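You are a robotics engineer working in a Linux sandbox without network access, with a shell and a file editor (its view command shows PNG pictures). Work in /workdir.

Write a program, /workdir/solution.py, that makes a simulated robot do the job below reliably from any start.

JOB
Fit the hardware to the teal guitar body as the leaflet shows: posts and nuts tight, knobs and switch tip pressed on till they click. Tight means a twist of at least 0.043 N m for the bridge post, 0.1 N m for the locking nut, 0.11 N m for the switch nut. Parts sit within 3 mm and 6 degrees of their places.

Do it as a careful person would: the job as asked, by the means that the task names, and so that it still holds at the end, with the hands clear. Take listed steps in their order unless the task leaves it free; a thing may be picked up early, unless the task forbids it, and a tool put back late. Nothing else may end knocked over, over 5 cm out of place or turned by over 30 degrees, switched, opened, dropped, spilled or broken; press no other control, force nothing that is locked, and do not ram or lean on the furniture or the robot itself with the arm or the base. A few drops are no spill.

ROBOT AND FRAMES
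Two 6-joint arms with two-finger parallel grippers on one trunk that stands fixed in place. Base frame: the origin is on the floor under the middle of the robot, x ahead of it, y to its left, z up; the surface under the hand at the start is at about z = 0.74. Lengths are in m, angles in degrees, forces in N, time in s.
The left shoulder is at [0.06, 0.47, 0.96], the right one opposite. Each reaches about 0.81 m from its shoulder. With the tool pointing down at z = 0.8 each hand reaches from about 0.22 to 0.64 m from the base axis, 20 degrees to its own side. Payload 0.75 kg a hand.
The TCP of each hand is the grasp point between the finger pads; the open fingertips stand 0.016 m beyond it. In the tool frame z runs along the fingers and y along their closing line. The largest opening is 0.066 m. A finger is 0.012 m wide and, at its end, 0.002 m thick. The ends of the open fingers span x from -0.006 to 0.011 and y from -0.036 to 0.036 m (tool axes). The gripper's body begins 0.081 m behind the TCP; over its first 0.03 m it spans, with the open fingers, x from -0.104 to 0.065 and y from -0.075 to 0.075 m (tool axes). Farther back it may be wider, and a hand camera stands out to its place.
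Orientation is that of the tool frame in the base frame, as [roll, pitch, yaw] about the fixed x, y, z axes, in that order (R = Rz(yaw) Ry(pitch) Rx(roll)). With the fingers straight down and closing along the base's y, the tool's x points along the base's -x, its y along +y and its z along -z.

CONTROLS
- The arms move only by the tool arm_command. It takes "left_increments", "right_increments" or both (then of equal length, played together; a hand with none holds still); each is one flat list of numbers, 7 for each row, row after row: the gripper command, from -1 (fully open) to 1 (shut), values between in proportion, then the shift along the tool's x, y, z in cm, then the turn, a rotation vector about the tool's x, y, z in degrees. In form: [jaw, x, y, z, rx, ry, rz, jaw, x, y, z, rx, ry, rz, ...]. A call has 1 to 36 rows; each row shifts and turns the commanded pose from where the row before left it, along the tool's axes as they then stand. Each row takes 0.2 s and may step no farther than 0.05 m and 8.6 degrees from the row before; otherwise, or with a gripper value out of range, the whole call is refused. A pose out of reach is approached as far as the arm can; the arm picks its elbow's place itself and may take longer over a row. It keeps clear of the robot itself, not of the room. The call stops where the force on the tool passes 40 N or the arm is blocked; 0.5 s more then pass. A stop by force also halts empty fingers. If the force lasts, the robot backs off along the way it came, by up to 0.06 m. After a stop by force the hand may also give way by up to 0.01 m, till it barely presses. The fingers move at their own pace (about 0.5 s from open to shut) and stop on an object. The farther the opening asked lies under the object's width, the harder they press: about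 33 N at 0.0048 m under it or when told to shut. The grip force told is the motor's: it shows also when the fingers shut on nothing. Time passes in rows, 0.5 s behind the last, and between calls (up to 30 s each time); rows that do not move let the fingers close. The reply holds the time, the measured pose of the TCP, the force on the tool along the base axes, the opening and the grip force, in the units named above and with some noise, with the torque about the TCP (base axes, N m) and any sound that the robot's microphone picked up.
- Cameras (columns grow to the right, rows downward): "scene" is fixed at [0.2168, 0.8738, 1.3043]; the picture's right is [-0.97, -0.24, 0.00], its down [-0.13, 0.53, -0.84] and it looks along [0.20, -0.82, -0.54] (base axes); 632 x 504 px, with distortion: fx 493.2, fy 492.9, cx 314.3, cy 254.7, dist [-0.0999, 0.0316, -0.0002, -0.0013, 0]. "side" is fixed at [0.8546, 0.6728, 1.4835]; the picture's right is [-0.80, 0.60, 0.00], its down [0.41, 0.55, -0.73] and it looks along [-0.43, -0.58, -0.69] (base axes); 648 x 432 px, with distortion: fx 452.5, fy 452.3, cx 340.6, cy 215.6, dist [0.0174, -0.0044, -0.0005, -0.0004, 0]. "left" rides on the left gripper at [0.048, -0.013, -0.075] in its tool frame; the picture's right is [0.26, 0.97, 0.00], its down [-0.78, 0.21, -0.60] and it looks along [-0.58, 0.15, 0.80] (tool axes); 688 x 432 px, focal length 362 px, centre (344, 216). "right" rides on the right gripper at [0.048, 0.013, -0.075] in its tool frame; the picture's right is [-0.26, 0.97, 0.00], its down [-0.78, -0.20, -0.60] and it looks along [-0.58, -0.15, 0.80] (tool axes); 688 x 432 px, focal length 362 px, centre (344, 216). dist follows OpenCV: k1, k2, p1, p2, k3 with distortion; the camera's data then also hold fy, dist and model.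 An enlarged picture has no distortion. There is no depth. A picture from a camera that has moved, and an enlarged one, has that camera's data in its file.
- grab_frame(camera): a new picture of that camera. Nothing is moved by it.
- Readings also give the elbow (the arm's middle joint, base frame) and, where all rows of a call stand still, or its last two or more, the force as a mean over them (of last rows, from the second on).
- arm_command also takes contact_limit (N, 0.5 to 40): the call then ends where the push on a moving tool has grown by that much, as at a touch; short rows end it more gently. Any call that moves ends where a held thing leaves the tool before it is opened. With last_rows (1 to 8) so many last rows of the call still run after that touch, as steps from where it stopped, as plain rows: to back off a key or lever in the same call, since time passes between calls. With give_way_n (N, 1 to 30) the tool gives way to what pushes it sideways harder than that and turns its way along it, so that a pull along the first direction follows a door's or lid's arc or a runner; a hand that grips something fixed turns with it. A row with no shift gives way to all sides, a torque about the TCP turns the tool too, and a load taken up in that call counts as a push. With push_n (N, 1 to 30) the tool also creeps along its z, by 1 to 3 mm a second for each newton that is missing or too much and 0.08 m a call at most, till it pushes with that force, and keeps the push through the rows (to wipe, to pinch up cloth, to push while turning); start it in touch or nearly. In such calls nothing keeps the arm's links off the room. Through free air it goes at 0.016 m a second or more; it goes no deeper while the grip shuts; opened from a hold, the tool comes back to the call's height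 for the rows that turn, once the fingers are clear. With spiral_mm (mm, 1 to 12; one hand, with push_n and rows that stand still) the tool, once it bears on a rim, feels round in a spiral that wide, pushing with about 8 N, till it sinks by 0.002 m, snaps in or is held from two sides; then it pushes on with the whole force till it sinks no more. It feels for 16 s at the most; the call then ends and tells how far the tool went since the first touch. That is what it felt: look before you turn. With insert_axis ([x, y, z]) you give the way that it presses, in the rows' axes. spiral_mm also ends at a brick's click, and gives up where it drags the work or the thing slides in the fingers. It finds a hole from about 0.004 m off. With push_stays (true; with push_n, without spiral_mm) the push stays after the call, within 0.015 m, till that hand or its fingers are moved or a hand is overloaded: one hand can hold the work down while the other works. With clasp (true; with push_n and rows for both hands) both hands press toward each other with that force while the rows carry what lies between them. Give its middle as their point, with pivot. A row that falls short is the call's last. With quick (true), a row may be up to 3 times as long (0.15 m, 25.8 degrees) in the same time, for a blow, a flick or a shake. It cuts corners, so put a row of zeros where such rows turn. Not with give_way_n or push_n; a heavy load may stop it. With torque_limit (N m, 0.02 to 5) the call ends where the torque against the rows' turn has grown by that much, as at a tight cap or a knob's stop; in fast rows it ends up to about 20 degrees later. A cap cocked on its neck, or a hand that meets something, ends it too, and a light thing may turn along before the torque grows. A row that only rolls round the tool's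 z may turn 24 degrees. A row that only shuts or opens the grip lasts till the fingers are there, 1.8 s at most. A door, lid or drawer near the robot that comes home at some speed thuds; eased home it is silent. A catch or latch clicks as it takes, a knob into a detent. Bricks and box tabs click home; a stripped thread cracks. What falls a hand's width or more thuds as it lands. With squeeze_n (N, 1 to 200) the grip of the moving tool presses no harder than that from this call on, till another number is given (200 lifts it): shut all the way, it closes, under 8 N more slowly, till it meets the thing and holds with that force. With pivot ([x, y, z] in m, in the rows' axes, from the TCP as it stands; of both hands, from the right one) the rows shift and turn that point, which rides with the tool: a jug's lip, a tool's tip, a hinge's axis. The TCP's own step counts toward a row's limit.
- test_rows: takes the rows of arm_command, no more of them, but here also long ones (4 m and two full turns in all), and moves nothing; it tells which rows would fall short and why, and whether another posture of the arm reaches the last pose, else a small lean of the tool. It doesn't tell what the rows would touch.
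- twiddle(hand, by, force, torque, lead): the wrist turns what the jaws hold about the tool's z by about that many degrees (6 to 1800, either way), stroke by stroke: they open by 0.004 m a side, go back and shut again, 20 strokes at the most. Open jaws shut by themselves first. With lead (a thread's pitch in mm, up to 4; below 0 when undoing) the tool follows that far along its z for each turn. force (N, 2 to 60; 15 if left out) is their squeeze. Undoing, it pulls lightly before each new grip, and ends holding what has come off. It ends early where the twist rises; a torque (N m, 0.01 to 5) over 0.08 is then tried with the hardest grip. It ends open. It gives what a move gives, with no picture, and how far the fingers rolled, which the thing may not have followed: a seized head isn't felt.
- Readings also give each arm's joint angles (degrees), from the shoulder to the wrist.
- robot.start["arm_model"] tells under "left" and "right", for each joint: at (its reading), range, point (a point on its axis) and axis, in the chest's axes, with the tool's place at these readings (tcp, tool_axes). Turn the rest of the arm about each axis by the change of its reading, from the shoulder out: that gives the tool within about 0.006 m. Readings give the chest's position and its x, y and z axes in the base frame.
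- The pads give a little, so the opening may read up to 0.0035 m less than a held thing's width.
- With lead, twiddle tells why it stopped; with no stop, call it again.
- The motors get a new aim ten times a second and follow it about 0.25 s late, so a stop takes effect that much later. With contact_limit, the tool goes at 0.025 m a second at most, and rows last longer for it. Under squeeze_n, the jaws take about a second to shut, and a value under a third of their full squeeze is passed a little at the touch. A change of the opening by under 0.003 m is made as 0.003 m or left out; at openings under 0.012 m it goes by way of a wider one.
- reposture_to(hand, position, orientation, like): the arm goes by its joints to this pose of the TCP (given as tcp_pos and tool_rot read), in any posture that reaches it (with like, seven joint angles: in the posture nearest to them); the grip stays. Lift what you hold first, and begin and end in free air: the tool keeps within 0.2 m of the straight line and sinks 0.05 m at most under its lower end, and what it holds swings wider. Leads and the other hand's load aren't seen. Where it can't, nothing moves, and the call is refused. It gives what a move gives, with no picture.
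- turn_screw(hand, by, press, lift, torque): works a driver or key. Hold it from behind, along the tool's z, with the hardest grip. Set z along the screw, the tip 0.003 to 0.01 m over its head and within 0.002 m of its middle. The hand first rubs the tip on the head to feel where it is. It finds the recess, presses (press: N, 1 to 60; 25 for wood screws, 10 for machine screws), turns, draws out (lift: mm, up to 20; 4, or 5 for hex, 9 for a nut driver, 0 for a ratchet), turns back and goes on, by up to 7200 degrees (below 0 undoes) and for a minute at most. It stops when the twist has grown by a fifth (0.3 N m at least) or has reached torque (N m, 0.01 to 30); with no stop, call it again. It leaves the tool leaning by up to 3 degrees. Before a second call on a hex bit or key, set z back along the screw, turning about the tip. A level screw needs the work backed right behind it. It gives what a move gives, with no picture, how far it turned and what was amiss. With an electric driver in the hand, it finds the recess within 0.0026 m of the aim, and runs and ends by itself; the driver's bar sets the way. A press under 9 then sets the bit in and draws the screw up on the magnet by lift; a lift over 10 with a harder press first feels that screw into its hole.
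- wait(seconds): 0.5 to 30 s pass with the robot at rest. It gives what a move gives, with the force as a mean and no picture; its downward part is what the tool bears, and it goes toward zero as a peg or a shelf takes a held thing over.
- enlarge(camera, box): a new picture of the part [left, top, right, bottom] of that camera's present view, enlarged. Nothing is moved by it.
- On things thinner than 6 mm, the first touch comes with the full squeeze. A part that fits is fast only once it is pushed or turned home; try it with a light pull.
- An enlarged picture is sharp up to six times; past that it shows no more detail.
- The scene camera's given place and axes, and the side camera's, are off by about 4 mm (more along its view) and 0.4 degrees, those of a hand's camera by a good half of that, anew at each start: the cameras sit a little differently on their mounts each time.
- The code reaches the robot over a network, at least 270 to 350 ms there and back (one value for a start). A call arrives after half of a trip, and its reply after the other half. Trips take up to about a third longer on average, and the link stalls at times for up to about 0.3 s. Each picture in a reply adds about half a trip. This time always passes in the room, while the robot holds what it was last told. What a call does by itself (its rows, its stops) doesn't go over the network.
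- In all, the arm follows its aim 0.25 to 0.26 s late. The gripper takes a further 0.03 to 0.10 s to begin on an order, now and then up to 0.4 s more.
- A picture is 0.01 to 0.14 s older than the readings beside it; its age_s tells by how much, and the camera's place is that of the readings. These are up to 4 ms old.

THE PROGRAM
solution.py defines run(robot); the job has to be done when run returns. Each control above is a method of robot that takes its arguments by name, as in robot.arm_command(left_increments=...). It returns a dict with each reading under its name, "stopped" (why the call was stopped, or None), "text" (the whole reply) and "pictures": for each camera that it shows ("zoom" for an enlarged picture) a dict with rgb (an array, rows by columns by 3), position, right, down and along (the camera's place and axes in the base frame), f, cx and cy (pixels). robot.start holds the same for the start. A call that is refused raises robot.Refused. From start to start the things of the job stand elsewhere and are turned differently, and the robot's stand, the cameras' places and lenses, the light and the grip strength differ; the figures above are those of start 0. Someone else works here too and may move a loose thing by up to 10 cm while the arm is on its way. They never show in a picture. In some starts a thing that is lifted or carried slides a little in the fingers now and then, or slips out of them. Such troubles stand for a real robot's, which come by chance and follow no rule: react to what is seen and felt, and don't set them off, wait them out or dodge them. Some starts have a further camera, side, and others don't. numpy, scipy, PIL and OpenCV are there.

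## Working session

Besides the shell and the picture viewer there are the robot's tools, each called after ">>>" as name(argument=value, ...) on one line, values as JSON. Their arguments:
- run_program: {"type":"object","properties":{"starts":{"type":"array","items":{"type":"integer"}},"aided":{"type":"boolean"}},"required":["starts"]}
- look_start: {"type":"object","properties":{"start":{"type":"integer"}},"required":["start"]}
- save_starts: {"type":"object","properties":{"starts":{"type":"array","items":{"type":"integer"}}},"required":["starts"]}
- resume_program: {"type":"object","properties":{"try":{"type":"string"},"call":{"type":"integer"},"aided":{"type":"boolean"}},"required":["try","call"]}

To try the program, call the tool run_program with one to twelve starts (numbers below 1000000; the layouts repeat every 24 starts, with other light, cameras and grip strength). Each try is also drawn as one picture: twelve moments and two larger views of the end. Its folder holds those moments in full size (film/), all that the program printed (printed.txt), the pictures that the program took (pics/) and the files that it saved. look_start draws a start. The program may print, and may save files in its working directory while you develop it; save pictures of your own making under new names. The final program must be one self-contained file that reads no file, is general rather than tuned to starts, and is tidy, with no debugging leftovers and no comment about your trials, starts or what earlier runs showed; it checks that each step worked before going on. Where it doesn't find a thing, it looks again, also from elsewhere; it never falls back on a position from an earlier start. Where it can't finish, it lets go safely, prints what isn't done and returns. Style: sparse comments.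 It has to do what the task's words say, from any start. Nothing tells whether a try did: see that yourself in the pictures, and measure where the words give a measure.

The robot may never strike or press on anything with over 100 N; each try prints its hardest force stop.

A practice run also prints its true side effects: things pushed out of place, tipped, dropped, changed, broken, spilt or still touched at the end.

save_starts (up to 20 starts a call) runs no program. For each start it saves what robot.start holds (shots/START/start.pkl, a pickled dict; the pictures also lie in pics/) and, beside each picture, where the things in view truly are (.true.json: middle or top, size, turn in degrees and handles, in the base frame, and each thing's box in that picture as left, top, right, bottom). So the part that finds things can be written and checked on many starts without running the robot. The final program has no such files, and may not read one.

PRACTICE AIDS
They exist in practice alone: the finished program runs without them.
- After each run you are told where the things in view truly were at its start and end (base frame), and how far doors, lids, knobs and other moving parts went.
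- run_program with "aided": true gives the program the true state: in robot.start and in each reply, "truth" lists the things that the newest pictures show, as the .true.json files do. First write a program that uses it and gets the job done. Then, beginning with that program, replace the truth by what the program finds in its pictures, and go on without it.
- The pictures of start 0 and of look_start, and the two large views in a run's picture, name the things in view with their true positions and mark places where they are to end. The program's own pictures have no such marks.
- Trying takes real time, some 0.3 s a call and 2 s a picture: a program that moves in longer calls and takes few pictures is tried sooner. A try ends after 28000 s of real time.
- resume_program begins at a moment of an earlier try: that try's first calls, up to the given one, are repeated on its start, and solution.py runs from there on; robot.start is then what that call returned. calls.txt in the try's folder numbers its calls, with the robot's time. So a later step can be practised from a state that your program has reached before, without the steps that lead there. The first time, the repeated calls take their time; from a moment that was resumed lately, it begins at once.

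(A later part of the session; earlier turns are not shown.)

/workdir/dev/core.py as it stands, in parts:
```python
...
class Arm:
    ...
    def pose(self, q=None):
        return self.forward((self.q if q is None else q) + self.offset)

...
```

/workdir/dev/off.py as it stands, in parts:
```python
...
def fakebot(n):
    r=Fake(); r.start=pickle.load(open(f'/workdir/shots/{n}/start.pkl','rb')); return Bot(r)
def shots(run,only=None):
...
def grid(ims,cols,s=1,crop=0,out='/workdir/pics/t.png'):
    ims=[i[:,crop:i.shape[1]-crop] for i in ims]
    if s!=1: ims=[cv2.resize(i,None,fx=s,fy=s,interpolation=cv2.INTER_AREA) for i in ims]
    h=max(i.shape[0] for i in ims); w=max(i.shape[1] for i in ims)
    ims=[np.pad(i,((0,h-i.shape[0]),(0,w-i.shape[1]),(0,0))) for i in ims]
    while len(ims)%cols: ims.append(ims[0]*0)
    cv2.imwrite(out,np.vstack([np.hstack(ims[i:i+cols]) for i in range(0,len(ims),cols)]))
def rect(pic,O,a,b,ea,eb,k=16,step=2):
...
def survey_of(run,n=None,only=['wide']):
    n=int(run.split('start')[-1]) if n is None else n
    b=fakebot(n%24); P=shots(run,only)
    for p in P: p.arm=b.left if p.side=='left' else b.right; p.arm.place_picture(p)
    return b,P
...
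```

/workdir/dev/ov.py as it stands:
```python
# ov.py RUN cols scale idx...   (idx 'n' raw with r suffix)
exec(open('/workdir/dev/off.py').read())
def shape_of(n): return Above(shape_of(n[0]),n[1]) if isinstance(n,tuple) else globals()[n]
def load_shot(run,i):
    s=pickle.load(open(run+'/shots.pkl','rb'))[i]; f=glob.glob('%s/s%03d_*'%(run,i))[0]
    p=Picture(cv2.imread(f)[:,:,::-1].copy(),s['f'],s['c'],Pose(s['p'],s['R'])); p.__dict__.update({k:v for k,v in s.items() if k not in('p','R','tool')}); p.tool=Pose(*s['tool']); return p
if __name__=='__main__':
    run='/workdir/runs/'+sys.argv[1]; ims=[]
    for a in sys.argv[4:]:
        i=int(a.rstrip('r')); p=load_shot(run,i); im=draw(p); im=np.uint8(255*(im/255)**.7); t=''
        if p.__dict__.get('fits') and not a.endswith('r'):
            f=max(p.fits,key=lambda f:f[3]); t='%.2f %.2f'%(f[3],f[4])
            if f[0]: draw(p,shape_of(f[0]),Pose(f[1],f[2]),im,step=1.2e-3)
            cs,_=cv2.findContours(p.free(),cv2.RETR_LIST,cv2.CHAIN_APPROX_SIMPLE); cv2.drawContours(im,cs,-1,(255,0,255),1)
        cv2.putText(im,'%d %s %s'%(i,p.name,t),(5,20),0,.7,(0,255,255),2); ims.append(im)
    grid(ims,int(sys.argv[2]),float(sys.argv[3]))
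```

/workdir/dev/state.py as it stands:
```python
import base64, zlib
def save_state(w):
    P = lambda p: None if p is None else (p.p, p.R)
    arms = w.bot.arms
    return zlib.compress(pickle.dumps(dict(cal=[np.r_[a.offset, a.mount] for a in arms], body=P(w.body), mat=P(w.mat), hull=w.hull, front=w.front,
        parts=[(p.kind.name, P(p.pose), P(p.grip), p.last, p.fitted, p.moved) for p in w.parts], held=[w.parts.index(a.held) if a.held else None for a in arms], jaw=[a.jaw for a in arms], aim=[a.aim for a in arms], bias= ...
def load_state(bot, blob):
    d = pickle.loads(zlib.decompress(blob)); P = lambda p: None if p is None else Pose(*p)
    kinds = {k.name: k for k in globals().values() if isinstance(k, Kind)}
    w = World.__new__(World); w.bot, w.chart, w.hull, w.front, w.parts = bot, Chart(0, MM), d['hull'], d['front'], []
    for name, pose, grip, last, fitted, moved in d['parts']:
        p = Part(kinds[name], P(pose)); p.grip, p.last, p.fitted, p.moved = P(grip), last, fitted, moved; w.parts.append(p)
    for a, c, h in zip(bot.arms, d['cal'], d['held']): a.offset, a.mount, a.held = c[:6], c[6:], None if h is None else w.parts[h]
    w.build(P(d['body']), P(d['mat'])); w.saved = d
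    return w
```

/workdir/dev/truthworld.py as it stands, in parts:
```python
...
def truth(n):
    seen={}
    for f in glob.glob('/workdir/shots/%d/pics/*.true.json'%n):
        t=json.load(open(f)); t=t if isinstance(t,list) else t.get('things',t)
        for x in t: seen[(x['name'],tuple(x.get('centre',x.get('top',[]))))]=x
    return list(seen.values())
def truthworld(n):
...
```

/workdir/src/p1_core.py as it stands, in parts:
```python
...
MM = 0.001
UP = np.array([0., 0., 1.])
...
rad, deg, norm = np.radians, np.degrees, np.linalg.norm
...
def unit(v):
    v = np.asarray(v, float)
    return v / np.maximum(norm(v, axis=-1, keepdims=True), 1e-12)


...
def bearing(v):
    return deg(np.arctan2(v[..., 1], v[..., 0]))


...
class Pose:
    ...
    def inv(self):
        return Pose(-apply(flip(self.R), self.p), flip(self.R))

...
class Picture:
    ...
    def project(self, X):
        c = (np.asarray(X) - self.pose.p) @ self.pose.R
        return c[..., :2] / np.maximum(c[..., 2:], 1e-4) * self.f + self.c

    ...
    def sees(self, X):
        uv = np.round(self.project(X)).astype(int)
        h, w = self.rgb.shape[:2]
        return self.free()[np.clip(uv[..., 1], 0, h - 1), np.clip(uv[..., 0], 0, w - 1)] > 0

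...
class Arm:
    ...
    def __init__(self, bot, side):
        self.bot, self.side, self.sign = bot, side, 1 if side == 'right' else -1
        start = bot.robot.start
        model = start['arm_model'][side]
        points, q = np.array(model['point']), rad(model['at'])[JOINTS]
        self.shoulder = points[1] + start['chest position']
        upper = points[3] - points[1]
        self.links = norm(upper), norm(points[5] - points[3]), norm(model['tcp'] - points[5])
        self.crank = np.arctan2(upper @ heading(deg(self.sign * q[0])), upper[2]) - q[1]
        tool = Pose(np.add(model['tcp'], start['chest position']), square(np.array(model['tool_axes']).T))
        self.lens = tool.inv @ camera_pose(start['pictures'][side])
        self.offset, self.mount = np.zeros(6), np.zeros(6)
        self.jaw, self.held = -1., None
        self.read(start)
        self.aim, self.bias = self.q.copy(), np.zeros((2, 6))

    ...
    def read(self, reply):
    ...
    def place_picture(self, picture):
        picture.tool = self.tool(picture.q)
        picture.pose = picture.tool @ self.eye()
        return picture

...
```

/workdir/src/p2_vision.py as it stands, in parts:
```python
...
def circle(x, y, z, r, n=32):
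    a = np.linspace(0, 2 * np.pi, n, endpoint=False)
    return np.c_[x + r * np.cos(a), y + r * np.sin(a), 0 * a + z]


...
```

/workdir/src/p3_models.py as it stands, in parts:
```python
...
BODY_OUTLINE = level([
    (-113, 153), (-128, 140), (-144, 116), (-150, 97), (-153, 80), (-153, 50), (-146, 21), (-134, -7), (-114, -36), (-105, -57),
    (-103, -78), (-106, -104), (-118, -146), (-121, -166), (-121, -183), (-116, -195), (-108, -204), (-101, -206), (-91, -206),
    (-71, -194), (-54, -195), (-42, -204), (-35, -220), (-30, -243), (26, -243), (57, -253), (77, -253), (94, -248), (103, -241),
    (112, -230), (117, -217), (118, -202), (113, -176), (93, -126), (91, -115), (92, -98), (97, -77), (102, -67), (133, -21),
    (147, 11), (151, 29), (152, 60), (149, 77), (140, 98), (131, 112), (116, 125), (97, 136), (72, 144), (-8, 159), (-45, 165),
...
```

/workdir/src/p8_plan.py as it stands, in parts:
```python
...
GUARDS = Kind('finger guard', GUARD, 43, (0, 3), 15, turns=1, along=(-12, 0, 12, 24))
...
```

View /workdir/pics/t.png

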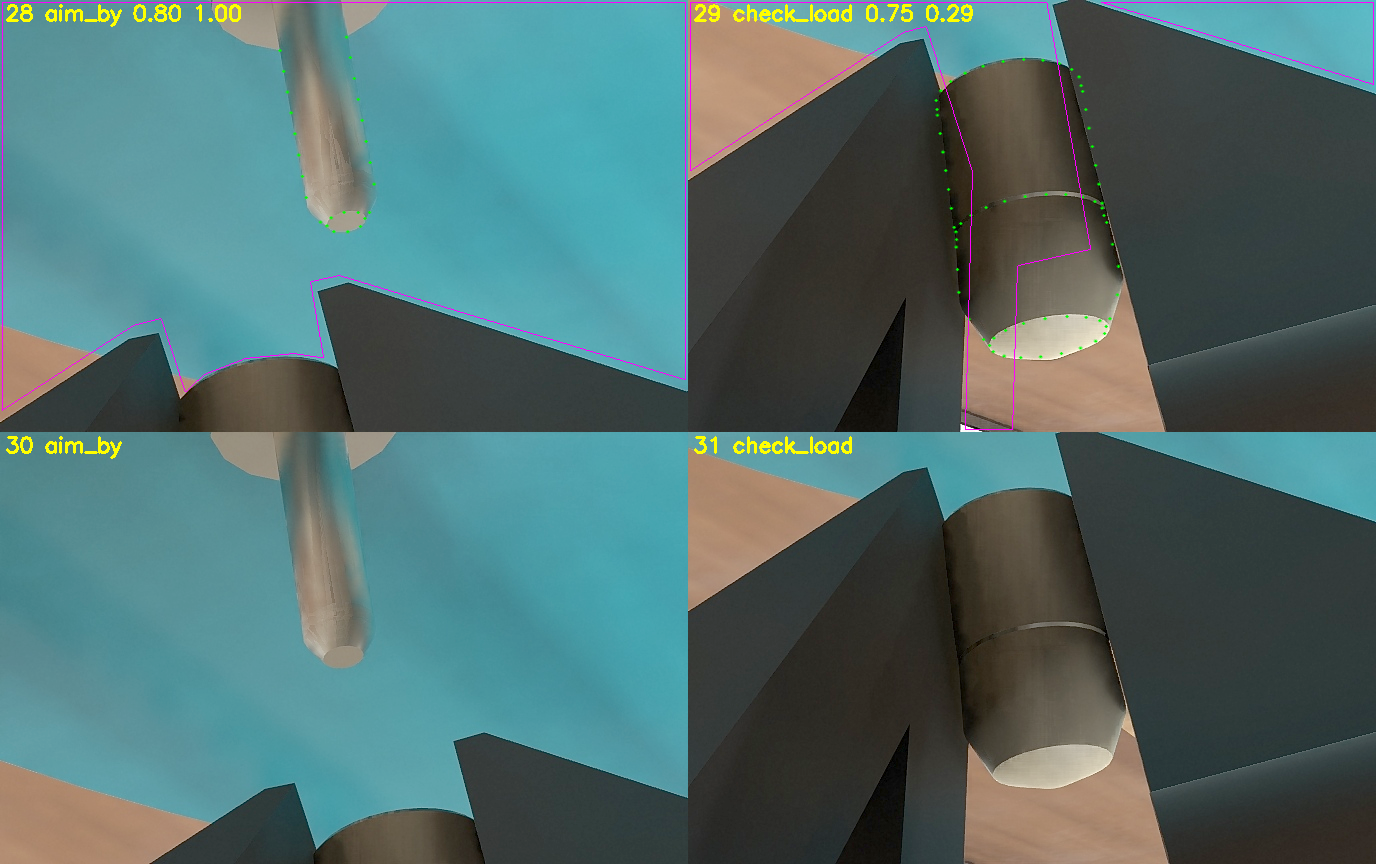

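```bash
cd /workdir && export OMP_NUM_THREADS=1 && cat > /tmp/a8.py <<'E'
exec(open('/workdir/dev/truthworld.py').read().split("if __name__")[0])
ims=[]
for run in ['022_start7','022_start16']:
    n=int(run.split('start')[1]); P=shots('/workdir/runs/'+run,['wide'])
    g=[x for x in truth(n) if x['name']=='finger guard'][0]; X=np.array(g['centre']); print(g)
    V=sorted([p for p in P if p.sees(X)],key=lambda p:unit(p.pose.p-X)[2])[:3]
    for p in V:
        u,v=p.project(X).astype(int); im=np.pad(p.rgb[:,:,::-1],((150,150),(150,150),(0,0)))[v+150-85:v+150+85,u+150-115:u+150+115]
        ims.append(cv2.resize(im,None,fx=2,fy=2,interpolation=cv2.INTER_CUBIC))
grid(ims,3)
E
python /tmp/a8.py; grep -E "test|stroke" runs/023_start7/out.txt | cut -c1-220 | sed -n 1,60p
```

```text
{'name': 'finger guard', 'centre': [0.644, -0.365, 0.755], 'size': [0.125, 0.046, 0.003], 'yaw': -73.0, 'tilt': 0, 'foot_top_z': [0.754, 0.757]}
{'name': 'finger guard', 'centre': [0.61, -0.303, 0.755], 'size': [0.125, 0.046, 0.003], 'yaw': -85.0, 'tilt': 0, 'foot_top_z': [0.754, 0.757]}
[66 136s]       best_stroke 0s (left, P[-0.5 -0.1 24.8] tilt 165.0 yaw -165.0, 120) 
[74 158s]       stroke 0 h 3.42 done 120 total 120 lag [-0.44 -0.71 -1.57  0.25  0.37 -0.07] tq -0.045 [-9.   5.2 -2.2] at [-0.08  0.12  9.3 ]
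[81 177s]       stroke 1 h 2.95 done 120 total 240 lag [-0.47 -1.09 -0.52  0.32 -0.44 -0.23] tq -0.040 [-0.6  0.7  2.3] at [ 0.12  0.68 10.01]
[87 194s]       stroke 2 h 3.00 done 120 total 361 lag [-0.36 -0.92 -0.53  0.17 -1.23 -0.48] tq -0.004 [-13.8   9.6   3.8] at [1.35 3.06 9.2 ]
[94 212s]       stroke 3 h 2.99 done 120 total 481 lag [-0.26 -0.93 -1.33  0.32 -0.16 -0.12] tq -0.070 [-10.4   7.    0.2] at [0.94 2.76 7.39]
[100 230s]       stroke 4 h 2.67 done 120 total 601 lag [-0.39 -0.94 -1.55  0.36 -0.03 -0.25] tq -0.007 [-10.3   8.4  -0.1] at [ 0.82  2.46 10.92]
[109 253s]       stroke 5 h 2.22 done 120 total 721 lag [-0.38 -1.87 -0.18  0.52 -0.49 -0.52] tq -0.030 [-8.   5.4 -4.1] at [0.23 1.56 7.23]
[117 272s]       stroke 6 h 1.86 done 120 total 841 lag [-0.42 -1.64 -0.36  0.49 -0.18 -0.49] tq -0.064 [-8.2  6.3 -0.4] at [0.19 1.   7.84]
[123 289s]       stroke 7 h 1.81 done 120 total 961 lag [-0.37 -1.8   0.27  0.38 -1.32 -0.39] tq -0.015 [-11.8   9.2  -0.7] at [0.03 1.39 9.69]
[130 309s]       stroke 8 h 1.81 done 120 total 1081 lag [-0.41 -1.87  0.49  0.17 -1.38 -0.35] tq -0.034 [-10.8   7.5   0.4] at [-0.09  1.76  6.75]
[139 330s]       stroke 9 h 1.81 done 120 total 1201 lag [-0.39 -1.92  0.52  0.23 -1.13 -0.46] tq -0.032 [-9.6  7.3  1.1] at [-0.48 -0.01  8.02]
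[147 349s]       stroke 10 h 1.81 done 97 total 1299 lag [ 0.05 -2.18  0.21 -0.11 -0.34  0.18] tq 0.071 [ 2.2 -2.2 -1.7] at [-0.47 -0.12  8.83]
[155 363s]       stroke 11 h 1.81 done 2 total 1301 lag [ 0.03 -2.35  0.08 -0.03 -0.45 -0.13] tq -0.008 [ 3.  -2.4 -1.4] at [-1.73  0.29  9.67]
[162 373s]       test 15 15 lag [-0.46 -2.96 -0.12 -0.35 -0.24 -0.15] tq -0.062 0.080 [ 7.  -8.1 -2.7] open 14.9 sq 13
[163 375s]       test 15 30 lag [-0.48 -2.7  -0.53 -0.16 -0.02 -0.48] tq -0.021 0.040 [ 5.4 -6.5 -2.6] open 14.7 sq 13
[164 376s]       test 15 45 lag [-0.61 -2.65 -0.48  0.31 -0.21 -0.81] tq -0.061 0.080 [ 6.  -6.1 -1.9] open 14.7 sq 13
[165 378s]       test 15 60 lag [-0.51 -1.41 -0.65 -0.09 -0.47 -0.25] tq -0.077 0.090 [-5.   3.6 -2.8] open 14.7 sq 13
[166 380s]       test 15 75 lag [-0.52 -0.85 -1.61 -0.02  0.22 -0.32] tq -0.069 0.090 [-5.9  4.7 -2.3] open 14.7 sq 13
[167 381s]       test 15 90 lag [-0.57 -1.16 -0.92  0.14 -0.38 -0.44] tq -0.094 0.100 [-5.9  3.1 -1.8] open 14.7 sq 12
[168 382s]       test 15 105 lag [-0.79 -1.17 -0.81  0.47 -0.43 -0.46] tq -0.089 0.100 [-8.5  4.7 -1.8] open 14.7 sq 13
[168 382s]       stroke 12 h 1.81 done 105 total 1406 lag [-0.79 -1.17 -0.81  0.47 -0.43 -0.46] tq -0.089 [-8.5  4.7 -1.8] at [-0.49 -1.73 10.47]
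[176 397s]       test 22 15 lag [-0.42 -2.82 -0.14  0.21 -0.33 -0.5 ] tq -0.180 0.200 [ 6.5 -7.4 -2.6] open 14.5 sq 23
[177 398s]       test 22 30 lag [-0.3  -2.69 -0.28 -0.2  -0.22 -0.42] tq -0.089 0.120 [ 6.5 -6.7 -1.3] open 14.5 sq 22
[178 400s]       test 22 45 lag [-0.28 -2.67 -0.26 -0.19 -0.07 -0.08] tq -0.110 0.120 [ 3.7 -3.8 -1.2] open 14.7 sq 22
[179 402s]       test 22 60 lag [-0.48 -1.39 -0.7   0.48 -0.4  -0.84] tq -0.131 0.130 [-3.7  1.9 -1.4] open 14.5 sq 22
[181 405s]       test 22 75 lag [ 0.01 -2.17 -0.33 -0.15 -0.27 -0.13] tq -0.025 0.030 [ 2.7 -1.7 -2.2] open 2.7 sq 20
[182 406s]       test 22 90 lag [-0.49 -0.73 -1.24  0.21  0.13 -0.26] tq -0.066 0.080 [-6.4  4.3 -0.1] open 2.9 sq 21
[183 408s]       test 22 105 lag [-0.55 -1.02 -0.66  0.32 -0.47 -0.64] tq -0.055 0.070 [-9.4  4.9  0.7] open 2.7 sq 20
[183 408s]       stroke 13 h 1.81 done 105 total 1511 lag [-0.55 -1.02 -0.66  0.32 -0.47 -0.64] tq -0.055 [-9.4  4.9  0.7] at [-0.28 -1.07 14.77]
[191 422s]       test 33 15 lag [-0.37 -2.96 -0.01  0.07 -0.38 -0.89] tq -0.149 0.210 [ 7.3 -6.6 -3.5] open 14.5 sq 33
[192 424s]       test 33 30 lag [-0.31 -2.61 -0.57 -0.18 -0.16 -0.61] tq -0.160 0.170 [ 6.7 -7.5 -3.4] open 14.3 sq 33
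[193 425s]       test 33 45 lag [-0.38 -2.74 -0.19  0.23 -0.58 -0.58] tq -0.158 0.180 [ 6.2 -6.6 -4.2] open 14.5 sq 33
[194 427s]       test 33 60 lag [-0.31 -1.41 -1.12  0.18  0.31 -0.66] tq -0.140 0.140 [ 0.3 -0.7 -0.7] open 14.3 sq 33
[195 428s]       test 33 75 lag [-0.21 -1.18 -1.55 -0.02  0.26 -0.26] tq -0.118 0.150 [-5.2  3.  -4.7] open 14.5 sq 34
[196 430s]       test 33 90 lag [-0.27 -1.08 -1.61  0.53  0.21 -0.6 ] tq -0.165 0.180 [-5.4  3.9 -3.9] open 14.3 sq 33
[197 431s]       test 33 105 lag [-0.28 -1.15 -1.45  0.56  0.13 -0.42] tq -0.077 0.120 [-6.9  5.2 -3.8] open 14.5 sq 33
[197 431s]       stroke 14 h 1.81 done 105 total 1616 lag [-0.28 -1.15 -1.45  0.56  0.13 -0.42] tq -0.077 [-6.9  5.2 -3.8] at [-0.59  3.53  9.6 ]
[204 445s]       test 33 15 lag [-0.52 -2.82  0.1  -0.07 -0.37 -0.69] tq -0.138 0.170 [ 6.2 -7.5  0.2] open 14.5 sq 33
[205 446s]       test 33 30 lag [-0.49 -2.78  0.1  -0.22 -0.46 -0.57] tq -0.170 0.190 [ 6. -7. -1.] open 14.3 sq 33
[206 448s]       test 33 45 lag [-0.59 -2.6  -0.21  0.13 -0.16 -0.58] tq -0.171 0.200 [ 7.5 -7.5  0. ] open 14.5 sq 33
[207 449s]       test 33 60 lag [-0.48 -1.28 -0.84 -0.24 -0.1  -0.5 ] tq -0.132 0.150 [-0.8 -0.7  0.6] open 14.3 sq 33
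[208 451s]       test 33 75 lag [-0.55 -0.86 -1.65  0.11  0.17 -0.63] tq -0.197 0.200 [-6.6  4.  -0.4] open 14.5 sq 33
[209 452s]       test 33 90 lag [-0.61 -0.93 -1.4   0.44 -0.17 -0.94] tq -0.165 0.190 [-8.5  3.9 -0.8] open 14.3 sq 33
[210 454s]       test 33 105 lag [-0.72 -1.07 -1.12  0.49 -0.23 -0.76] tq -0.164 0.180 [-7.6  5.3  0.8] open 14.5 sq 33
[210 454s]       stroke 15 h 1.81 done 105 total 1721 lag [-0.72 -1.07 -1.12  0.49 -0.23 -0.76] tq -0.164 [-7.6  5.3  0.8] at [-0.45 -0.38  8.07]
[278 601s]       best_stroke 0s (left, P[ 0.   3.3 24.4] tilt 180.0 yaw -90.0, 300) 
[289 636s]       stroke 0 h 3.11 done 300 total 300 lag [ 0.22 -2.14 -1.09  0.12  0.45 -0.47] tq -0.050 [ 2.6 -1.4 -6.3] at [ 0.55 -0.62 10.95]
[299 666s]       stroke 1 h 2.37 done 300 total 600 lag [-0.32 -2.33 -0.43 -0.01  0.12 -0.27] tq -0.041 [ 4.9 -6.  -4.6] at [-0.54  0.41  7.76]
[309 702s]       stroke 2 h 1.78 done 300 total 900 lag [-0.35 -2.42  0.18  0.12 -0.15 -0.26] tq -0.040 [ 4.8 -4.9 -4. ] at [ 0.91 -0.65  9.17]
[317 734s]       stroke 3 h 0.75 done 300 total 1200 lag [-0.2  -2.37 -0.16 -0.07 -0.12 -0.23] tq -0.070 [ 3.  -5.  -5.2] at [ 0.39 -0.43  7.42]
[326 754s]       stroke 4 h -0.48 done 18 total 1218 lag [-0.09 -1.49 -0.43 -0.02  0.01 -0.11] tq 0.010 [-0.9 -1.   0. ] at [0.62 0.68 6.91]
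[333 765s]       stroke 5 h -0.03 done 15 total 1233 lag [ 0.03 -1.49 -0.62 -0.05  0.05  0.2 ] tq -0.000 [-0.8  0.1  0.1] at [1.44 3.9  5.98]
[340 776s]       test 15 15 lag [ 0.01 -0.64 -1.01  0.21  0.28 -0.33] tq -0.069 0.070 [-2.5  3.6 -0.2] open 14.7 sq 16
[341 778s]       test 15 30 lag [ 0.1  -0.71 -0.92  0.2   0.38 -0.64] tq -0.139 0.140 [-3.8  3.7 -0.2] open 14.7 sq 16
[342 779s]       test 15 45 lag [ 0.19 -0.75 -0.77  0.47  0.52 -0.78] tq -0.159 0.160 [-1.4  2.2  0.1] open 14.7 sq 16
[343 781s]       test 15 60 lag [ 0.35 -0.76 -0.75  0.1   0.91 -0.34] tq -0.127 0.130 [0.2 0.8 1. ] open 13.9 sq 13
[344 783s]       test 15 75 lag [ 0.98 -0.83 -0.59  0.37  1.41 -0.37] tq -0.157 0.160 [ 3.6 -0.6  0.6] open 12.2 sq 13
[346 787s]       test 15 90 lag [ 0.03 -1.51 -0.54  0.02 -0.14  0.16] tq 0.010 -0.010 [ 0.  -1.5 -0.5] open 0.0 sq 26
[347 789s]       test 15 105 lag [ 1.26 -0.6  -0.63  0.4   0.91 -0.28] tq -0.039 0.040 [3.1 2.2 1.6] open 0.0 sq 26
[347 789s]       stroke 6 h -0.26 done 104 total 1337 lag [ 1.26 -0.6  -0.63  0.4   0.91 -0.28] tq -0.039 [3.1 2.2 1.6] at [11.27  4.95  7.62]
```

View /workdir/pics/t.png

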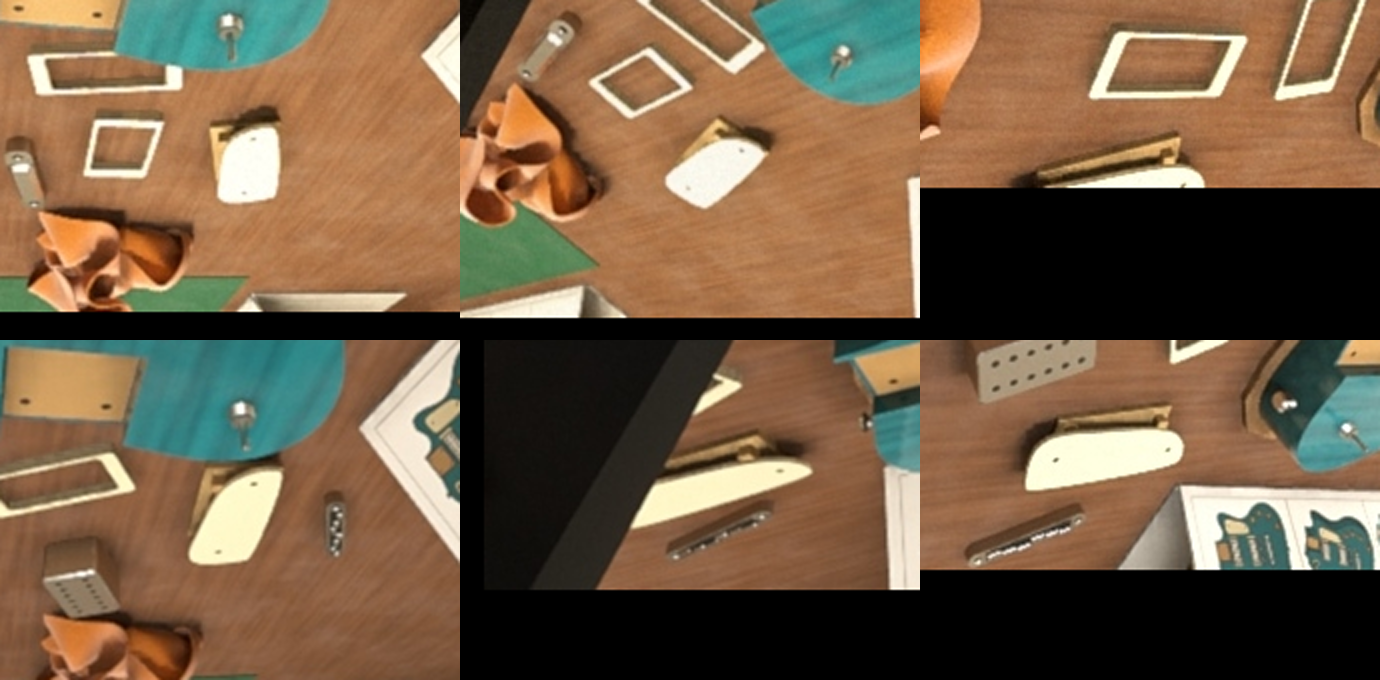

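```bash
cd /workdir && export OMP_NUM_THREADS=1 && cat > /tmp/a8.py <<'E'
exec(open('/workdir/dev/truthworld.py').read().split("if __name__")[0])
ims=[]
for run in ['022_start7','022_start16']:
    n=int(run.split('start')[1]); b,P=survey_of('/workdir/runs/'+run); w=load_state(b,open('/workdir/states/%d.bin'%n,'rb').read())
    for p in P: p.arm.place_picture(p)
    g=[p for p in w.parts if p.kind is GUARDS][0].pose; X=g.p
    V=sorted([p for p in P if p.sees(X)],key=lambda p:unit(p.pose.p-X)[2])
    for p in V[:4]:
        e=g.inv@p.pose.p; print(n,e/MM)
        im=rect(p,X-UP*.011,g.R[:,0],g.R[:,1],85,(-50,50),k=4,step=10); ims.append(im)
grid(ims,2)
E
python /tmp/a8.py
```

```text
7 [-525.86   -8.56  222.52]
7 [-562.21  -90.78  311.86]
7 [-388.91 -289.3   315.86]
7 [-326.75 -222.36  279.71]
16 [-297.86 -432.5   254.43]
16 [-441.85  -93.24  223.13]
16 [-461.92 -179.89  308.52]
16 [ 277.42 -348.95  278.37]
```

View /workdir/pics/t.png

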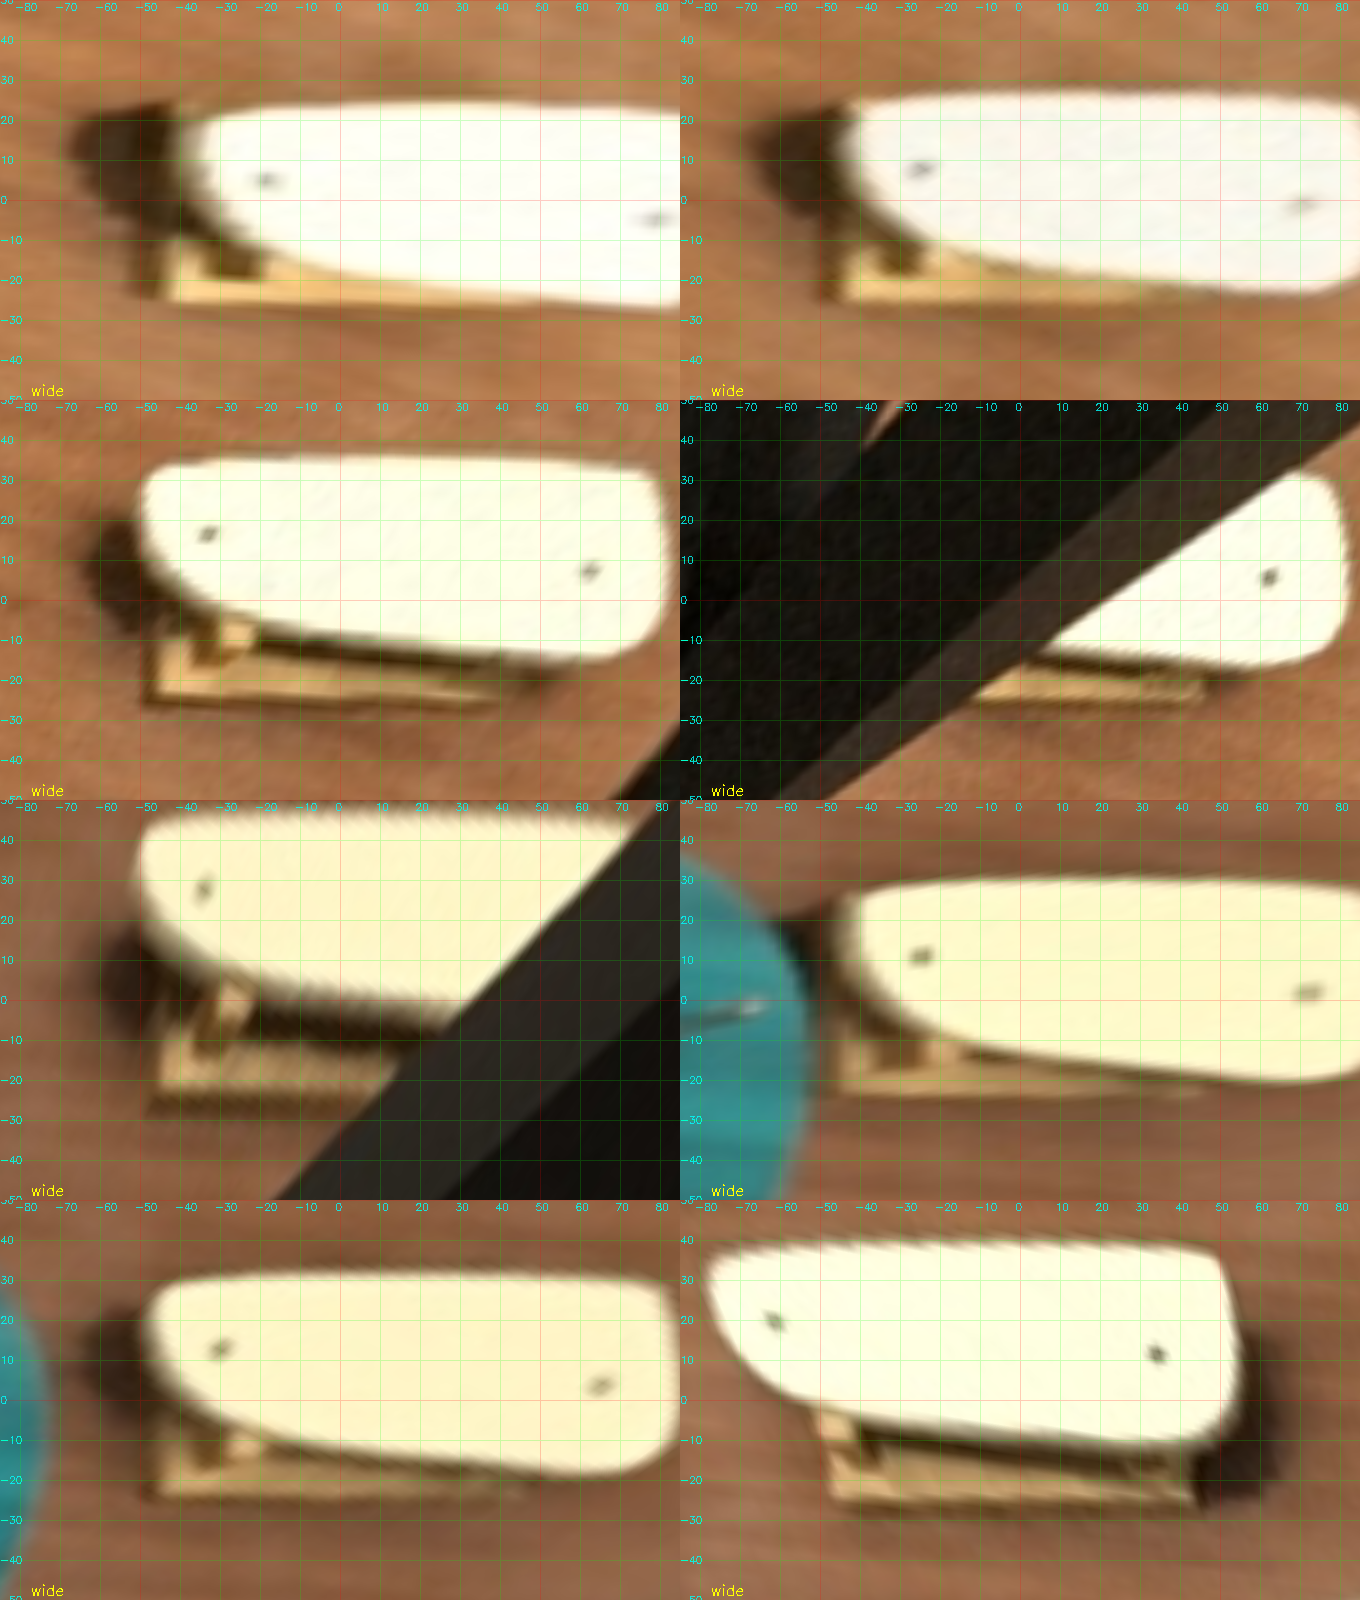

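```bash
cd /workdir && export OMP_NUM_THREADS=1 && cat > /tmp/a9.py <<'E'
exec(open('/workdir/dev/truthworld.py').read().split("if __name__")[0])
b=fakebot(20); m=b.robot.start['arm_model']['right']; print(m['range'], deg(b.right.crank), b.right.links, b.right.shoulder)
ims=[]
for n in [1,5,11,17,20,16,6,8,19,10,12,18]:
    w=truthworld(n); b=w.bot
    im=np.full((400,400,3),255,np.uint8)
    T=lambda X:(np.c_[(0.15-X[:,1])/1.5e-3*1.2,(0.82-X[:,0])/1.5e-3*1.2]).astype(np.int32)
    cv2.polylines(im,[T(w.body@(BODY_OUTLINE*MM))],True,(200,150,0),2)
    for r in (.59,.65,.71): cv2.polylines(im,[T(circle(*b.right.shoulder,r,200))],True,(180,180,180),1); cv2.polylines(im,[T(circle(*b.left.shoulder,r,200))],True,(180,220,180),1)
    for p in w.parts:
        cv2.polylines(im,[T(p.pose@(np.array(p.kind.shape.curves[0])*MM))],True,(0,0,200) if p.kind is GUARDS else (0,0,0),1)
        d=[norm((p.pose.p-a.shoulder)[:2]) for a in b.arms]
        if min(d)>.6: print(n,p.kind.name,np.round(p.pose.p[:2],3),'yaw %.0f'%bearing(p.pose.R[:,0]),np.round(d,3))
    cv2.putText(im,str(n),(5,20),0,.7,(255,0,0),2); ims.append(im)
grid(ims,4)
E
sed -i 's/(0.15-X\[:,1\])/(0.0-X[:,1])/' /tmp/a9.py; python /tmp/a9.py
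```

```text
[[-175.0, 175.0], [-104.0, 70.0], [0.0, 0.0], [2.0, 178.0], [-175.0, 175.0], [-105.0, 126.0], [-175.0, 175.0]] 11.229782838096101 (np.float64(0.3058779822085924), np.float64(0.3000131497118085), np.float64(0.1997393050954168)) [ 0.06 -0.47  0.96]
1 tailpiece [ 0.7  -0.29] yaw 124 [0.99 0.66]
5 tailpiece [ 0.69 -0.43] yaw 119 [1.1  0.63]
11 tailpiece [ 0.69 -0.34] yaw 75 [1.03 0.65]
17 tailpiece [ 0.71 -0.32] yaw 75 [1.03 0.67]
20 tailpiece [ 0.78 -0.41] yaw -82 [1.13 0.72]
20 finger guard [ 0.67 -0.42] yaw -81 [1.08 0.61]
16 bridge [ 0.69 -0.33] yaw -70 [1.02 0.65]
6 pickup ring [ 0.69 -0.46] yaw 98 [1.13 0.63]
8 pickup ring [ 0.68 -0.32] yaw 85 [1.   0.64]
19 pickup ring [ 0.73 -0.31] yaw -72 [1.02 0.69]
19 finger guard [ 0.63 -0.27] yaw -93 [0.93 0.6 ]
10 finger guard [ 0.69 -0.33] yaw -102 [1.02 0.65]
12 finger guard [ 0.69 -0.31] yaw -51 [1.   0.65]
18 finger guard [ 0.71 -0.4 ] yaw -84 [1.09 0.65]
```

View /workdir/pics/t.png

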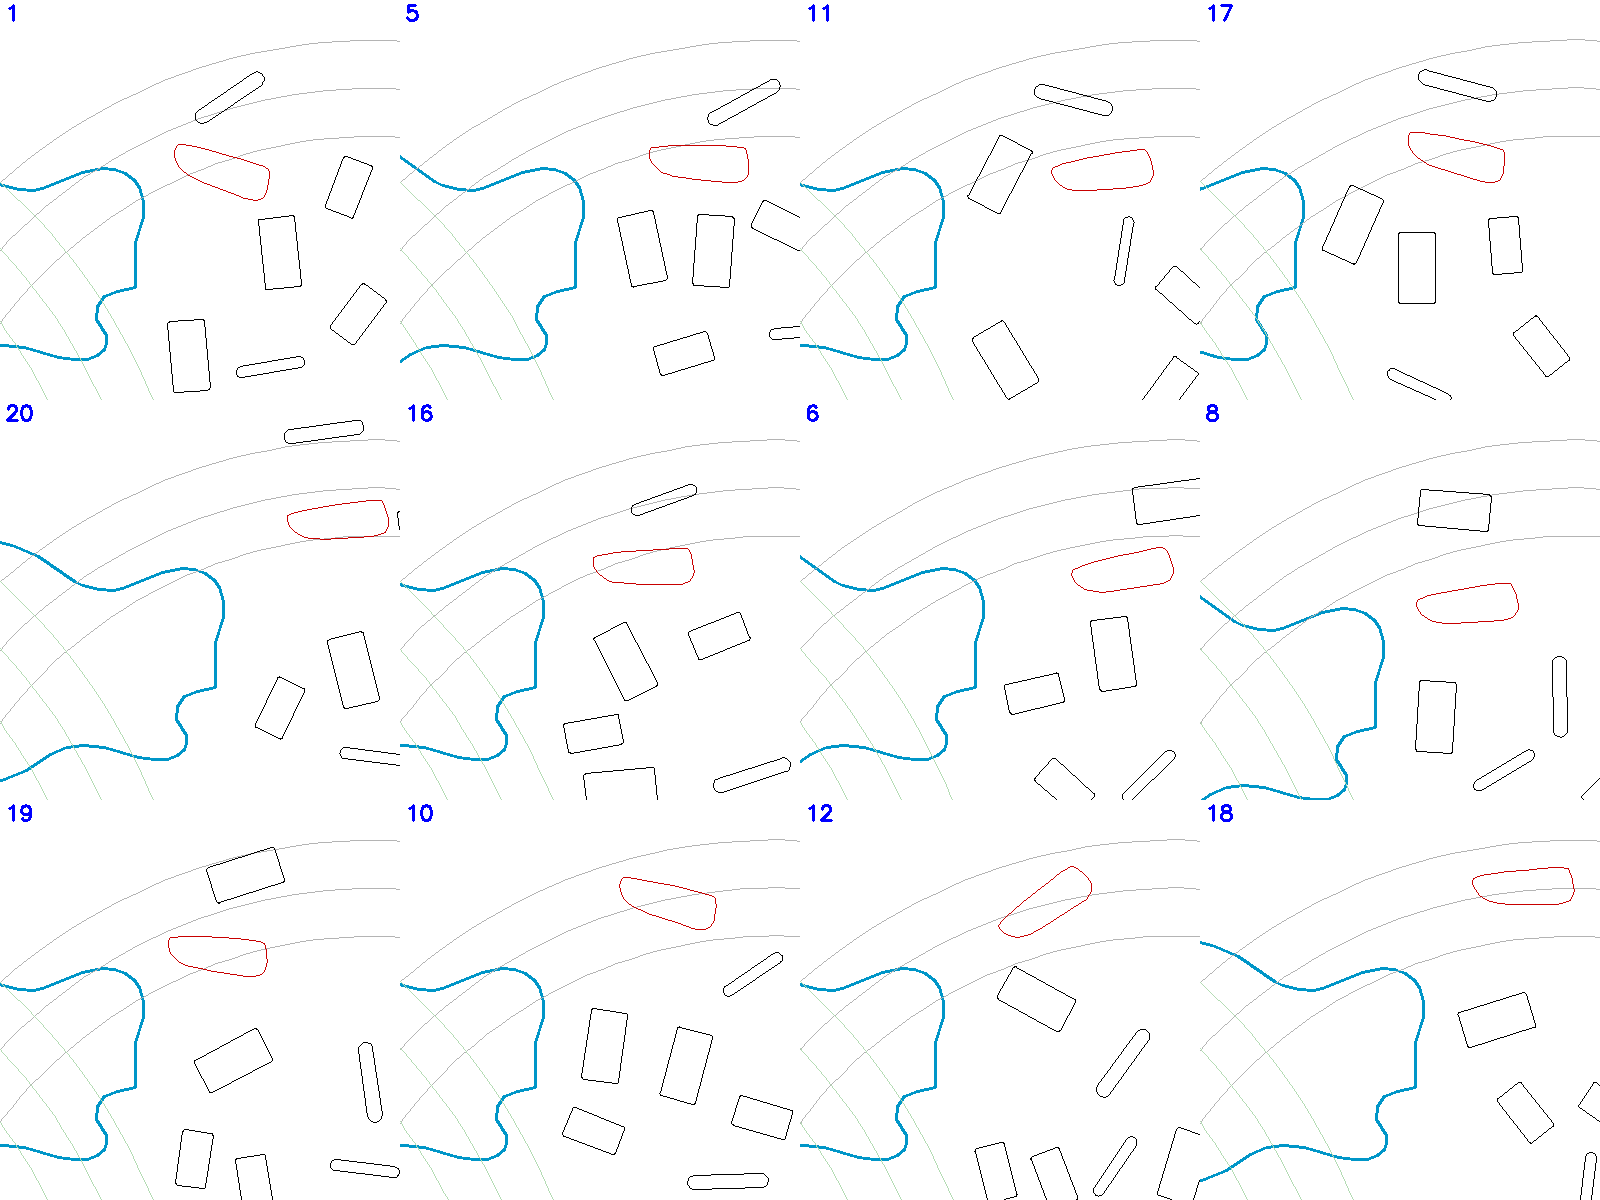

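```bash
cd /workdir && export OMP_NUM_THREADS=1 && grep -n "=====" runs/023_start*/out.txt | cut -c1-90; grep -A12 "= TAILPIECES" runs/023_start16/out.txt | grep -v nudge | cut -c1-200; python - <<'E'
exec(open('/workdir/dev/truthworld.py').read().split("if __name__")[0])
for x in truth(20): print(x)
E
```

```text
runs/023_start16/out.txt:1:[4 7s] ===== SPACERS
runs/023_start16/out.txt:32:[29 46s] ===== SPACERS
runs/023_start16/out.txt:67:[58 91s] ===== TAILPIECES
runs/023_start16/out.txt:127:[108 179s] ===== NUTS
runs/023_start16/out.txt:246:[243 503s] ===== NUTS
runs/023_start18/out.txt:21:[207 336s] ===== WASHERS
runs/023_start18/out.txt:75:[250 441s] ===== SWITCH_NUTS
runs/023_start4/out.txt:21:[210 334s] ===== PICKUPS
runs/023_start4/out.txt:50:[233 385s] ===== PICKUPS
runs/023_start4/out.txt:82:[259 426s] ===== RINGS
runs/023_start4/out.txt:302:[476 746s] ===== RINGS
runs/023_start7/out.txt:1:[4 8s] ===== POSTS
runs/023_start7/out.txt:202:[212 458s] ===== POSTS
runs/023_start7/out.txt:368:[387 859s] ===== BRIDGES
runs/023_start9/out.txt:21:[207 339s] ===== KNOBS
runs/023_start9/out.txt:57:[239 405s] ===== KNOBS
runs/023_start9/out.txt:95:[274 456s] ===== KNOBS
runs/023_start9/out.txt:131:[307 506s] ===== KNOBS
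runs/023_start9/out.txt:176:[349 569s] ===== TIPS
[58 91s] ===== TAILPIECES
[58 91s]   plan 0s (right, P[ 344.8 -440.2  739.5] tilt 0.0 yaw 107.4, P[ 3.3  0.  18.7] tilt 180.0 yaw 180.0, Place(P[324.    0.  739.8] tilt 0.0 yaw 90.0), 1.908) tailpiece
[59 96s]       travel 5s  left q[  5. -10.  95.  -0.  85.   0.] open 27.8 sq 0
[60 100s]     travel 8s  right q[  9.  12. 134.  -4.  33. -98.] open 31.8 sq 0
[61 100s]     spot 0s (P[ 345.  -440.   739.9] tilt 0.0 yaw 107.7, 0.5011) s10 was P[ 344.8 -440.2  739.5] tilt 0.0 yaw 107.4
[62 102s]     set_yaw 2s  miss [-2.27 -0.29 -1.11] turn [ 0.02  0.26 -0.09]
[66 108s]     home 6s  miss [-0.77 -0.19 -0.46]
[69 112s]     check_load 0s 0.6469 s11 grip [ 1.14 -0.28  0.09] axis [-0.01 -0.   -1.  ] q[  9.  12. 135.  -5.  31. -98.] open 17.4 sq 24
[69 112s]   pick 21s  
{'name': 'covered pickup', 'centre': [0.435, -0.35, 0.753], 'size': [0.038, 0.07, 0.026], 'yaw': 65.0, 'tilt': 0, 'foot_top_z': [0.74, 0.766]}
{'name': 'pickup ring', 'centre': [0.482, -0.442, 0.744], 'size': [0.046, 0.089, 0.008], 'yaw': 104.0, 'tilt': 0, 'foot_top_z': [0.74, 0.748]}
{'name': 'brass spacer', 'centre': [0.322, 0.282, 0.744], 'size': [0.014, 0.013, 0.008], 'yaw': -128.0, 'tilt': 180, 'foot_top_z': [0.74, 0.748], 'box': [502, 64, 521, 82]}
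{'name': 'covered pickup', 'centre': [0.466, -0.554, 0.753], 'size': [0.038, 0.07, 0.026], 'yaw': -32.0, 'tilt': 0, 'foot_top_z': [0.74, 0.766]}
{'name': 'pickup ring', 'centre': [0.639, -0.525, 0.744], 'size': [0.046, 0.089, 0.008], 'yaw': -82.0, 'tilt': 0, 'foot_top_z': [0.74, 0.748]}
{'name': 'brass spacer', 'centre': [0.392, 0.243, 0.754], 'size': [0.014, 0.013, 0.008], 'yaw': 100.0, 'tilt': 0, 'foot_top_z': [0.75, 0.758], 'box': [438, 128, 453, 144]}
{'name': 'bridge', 'centre': [0.374, -0.468, 0.746], 'size': [0.014, 0.087, 0.012], 'yaw': -7.0, 'tilt': 0, 'foot_top_z': [0.74, 0.752]}
{'name': 'tailpiece', 'centre': [0.78, -0.405, 0.747], 'size': [0.018, 0.101, 0.015], 'yaw': -172.0, 'tilt': 0, 'foot_top_z': [0.74, 0.755]}
{'name': 'switch washer', 'centre': [0.485, 0.214, 0.759], 'size': [0.034, 0.032, 0.002], 'yaw': -90.0, 'tilt': 0, 'foot_top_z': [0.758, 0.76], 'box': [374, 193, 404, 219]}
{'name': 'finger guard', 'centre': [0.667, -0.421, 0.755], 'size': [0.125, 0.046, 0.003], 'yaw': -81.0, 'tilt': 0, 'foot_top_z': [0.754, 0.757]}
{'name': 'bridge post', 'centre': [0.396, 0.32, 0.758], 'size': [0.016, 0.016, 0.022], 'yaw': -75.0, 'tilt': 90, 'foot_top_z': [0.748, 0.768], 'box': [504, 149, 521, 170]}
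{'name': 'locking nut', 'centre': [0.518, 0.304, 0.756], 'size': [0.016, 0.016, 0.012], 'yaw': 5.0, 'tilt': 0, 'foot_top_z': [0.75, 0.762], 'box': [442, 235, 457, 250]}
{'name': 'bridge post', 'centre': [0.408, 0.284, 0.758], 'size': [0.016, 0.016, 0.022], 'yaw': -133.0, 'tilt': 90, 'foot_top_z': [0.748, 0.768], 'box': [467, 153, 488, 168]}
{'name': 'locking nut', 'centre': [0.342, 0.33, 0.756], 'size': [0.016, 0.016, 0.012], 'yaw': -17.0, 'tilt': 0, 'foot_top_z': [0.75, 0.762], 'box': [540, 101, 561, 120]}
{'name': 'control knob', 'centre': [0.409, 0.176, 0.753], 'size': [0.025, 0.024, 0.014], 'yaw': -51.0, 'tilt': 32, 'foot_top_z': [0.737, 0.768], 'box': [364, 121, 391, 147]}
{'name': 'control knob', 'centre': [0.638, 0.299, 0.753], 'size': [0.025, 0.024, 0.014], 'yaw': -26.0, 'tilt': 39, 'foot_top_z': [0.738, 0.769], 'box': [401, 299, 420, 312]}
```

```bash
cd /workdir && export OMP_NUM_THREADS=1 && python dev/ov.py 023_start16 2 1 10r 11r 11 13r
```

```text
(no output)
```

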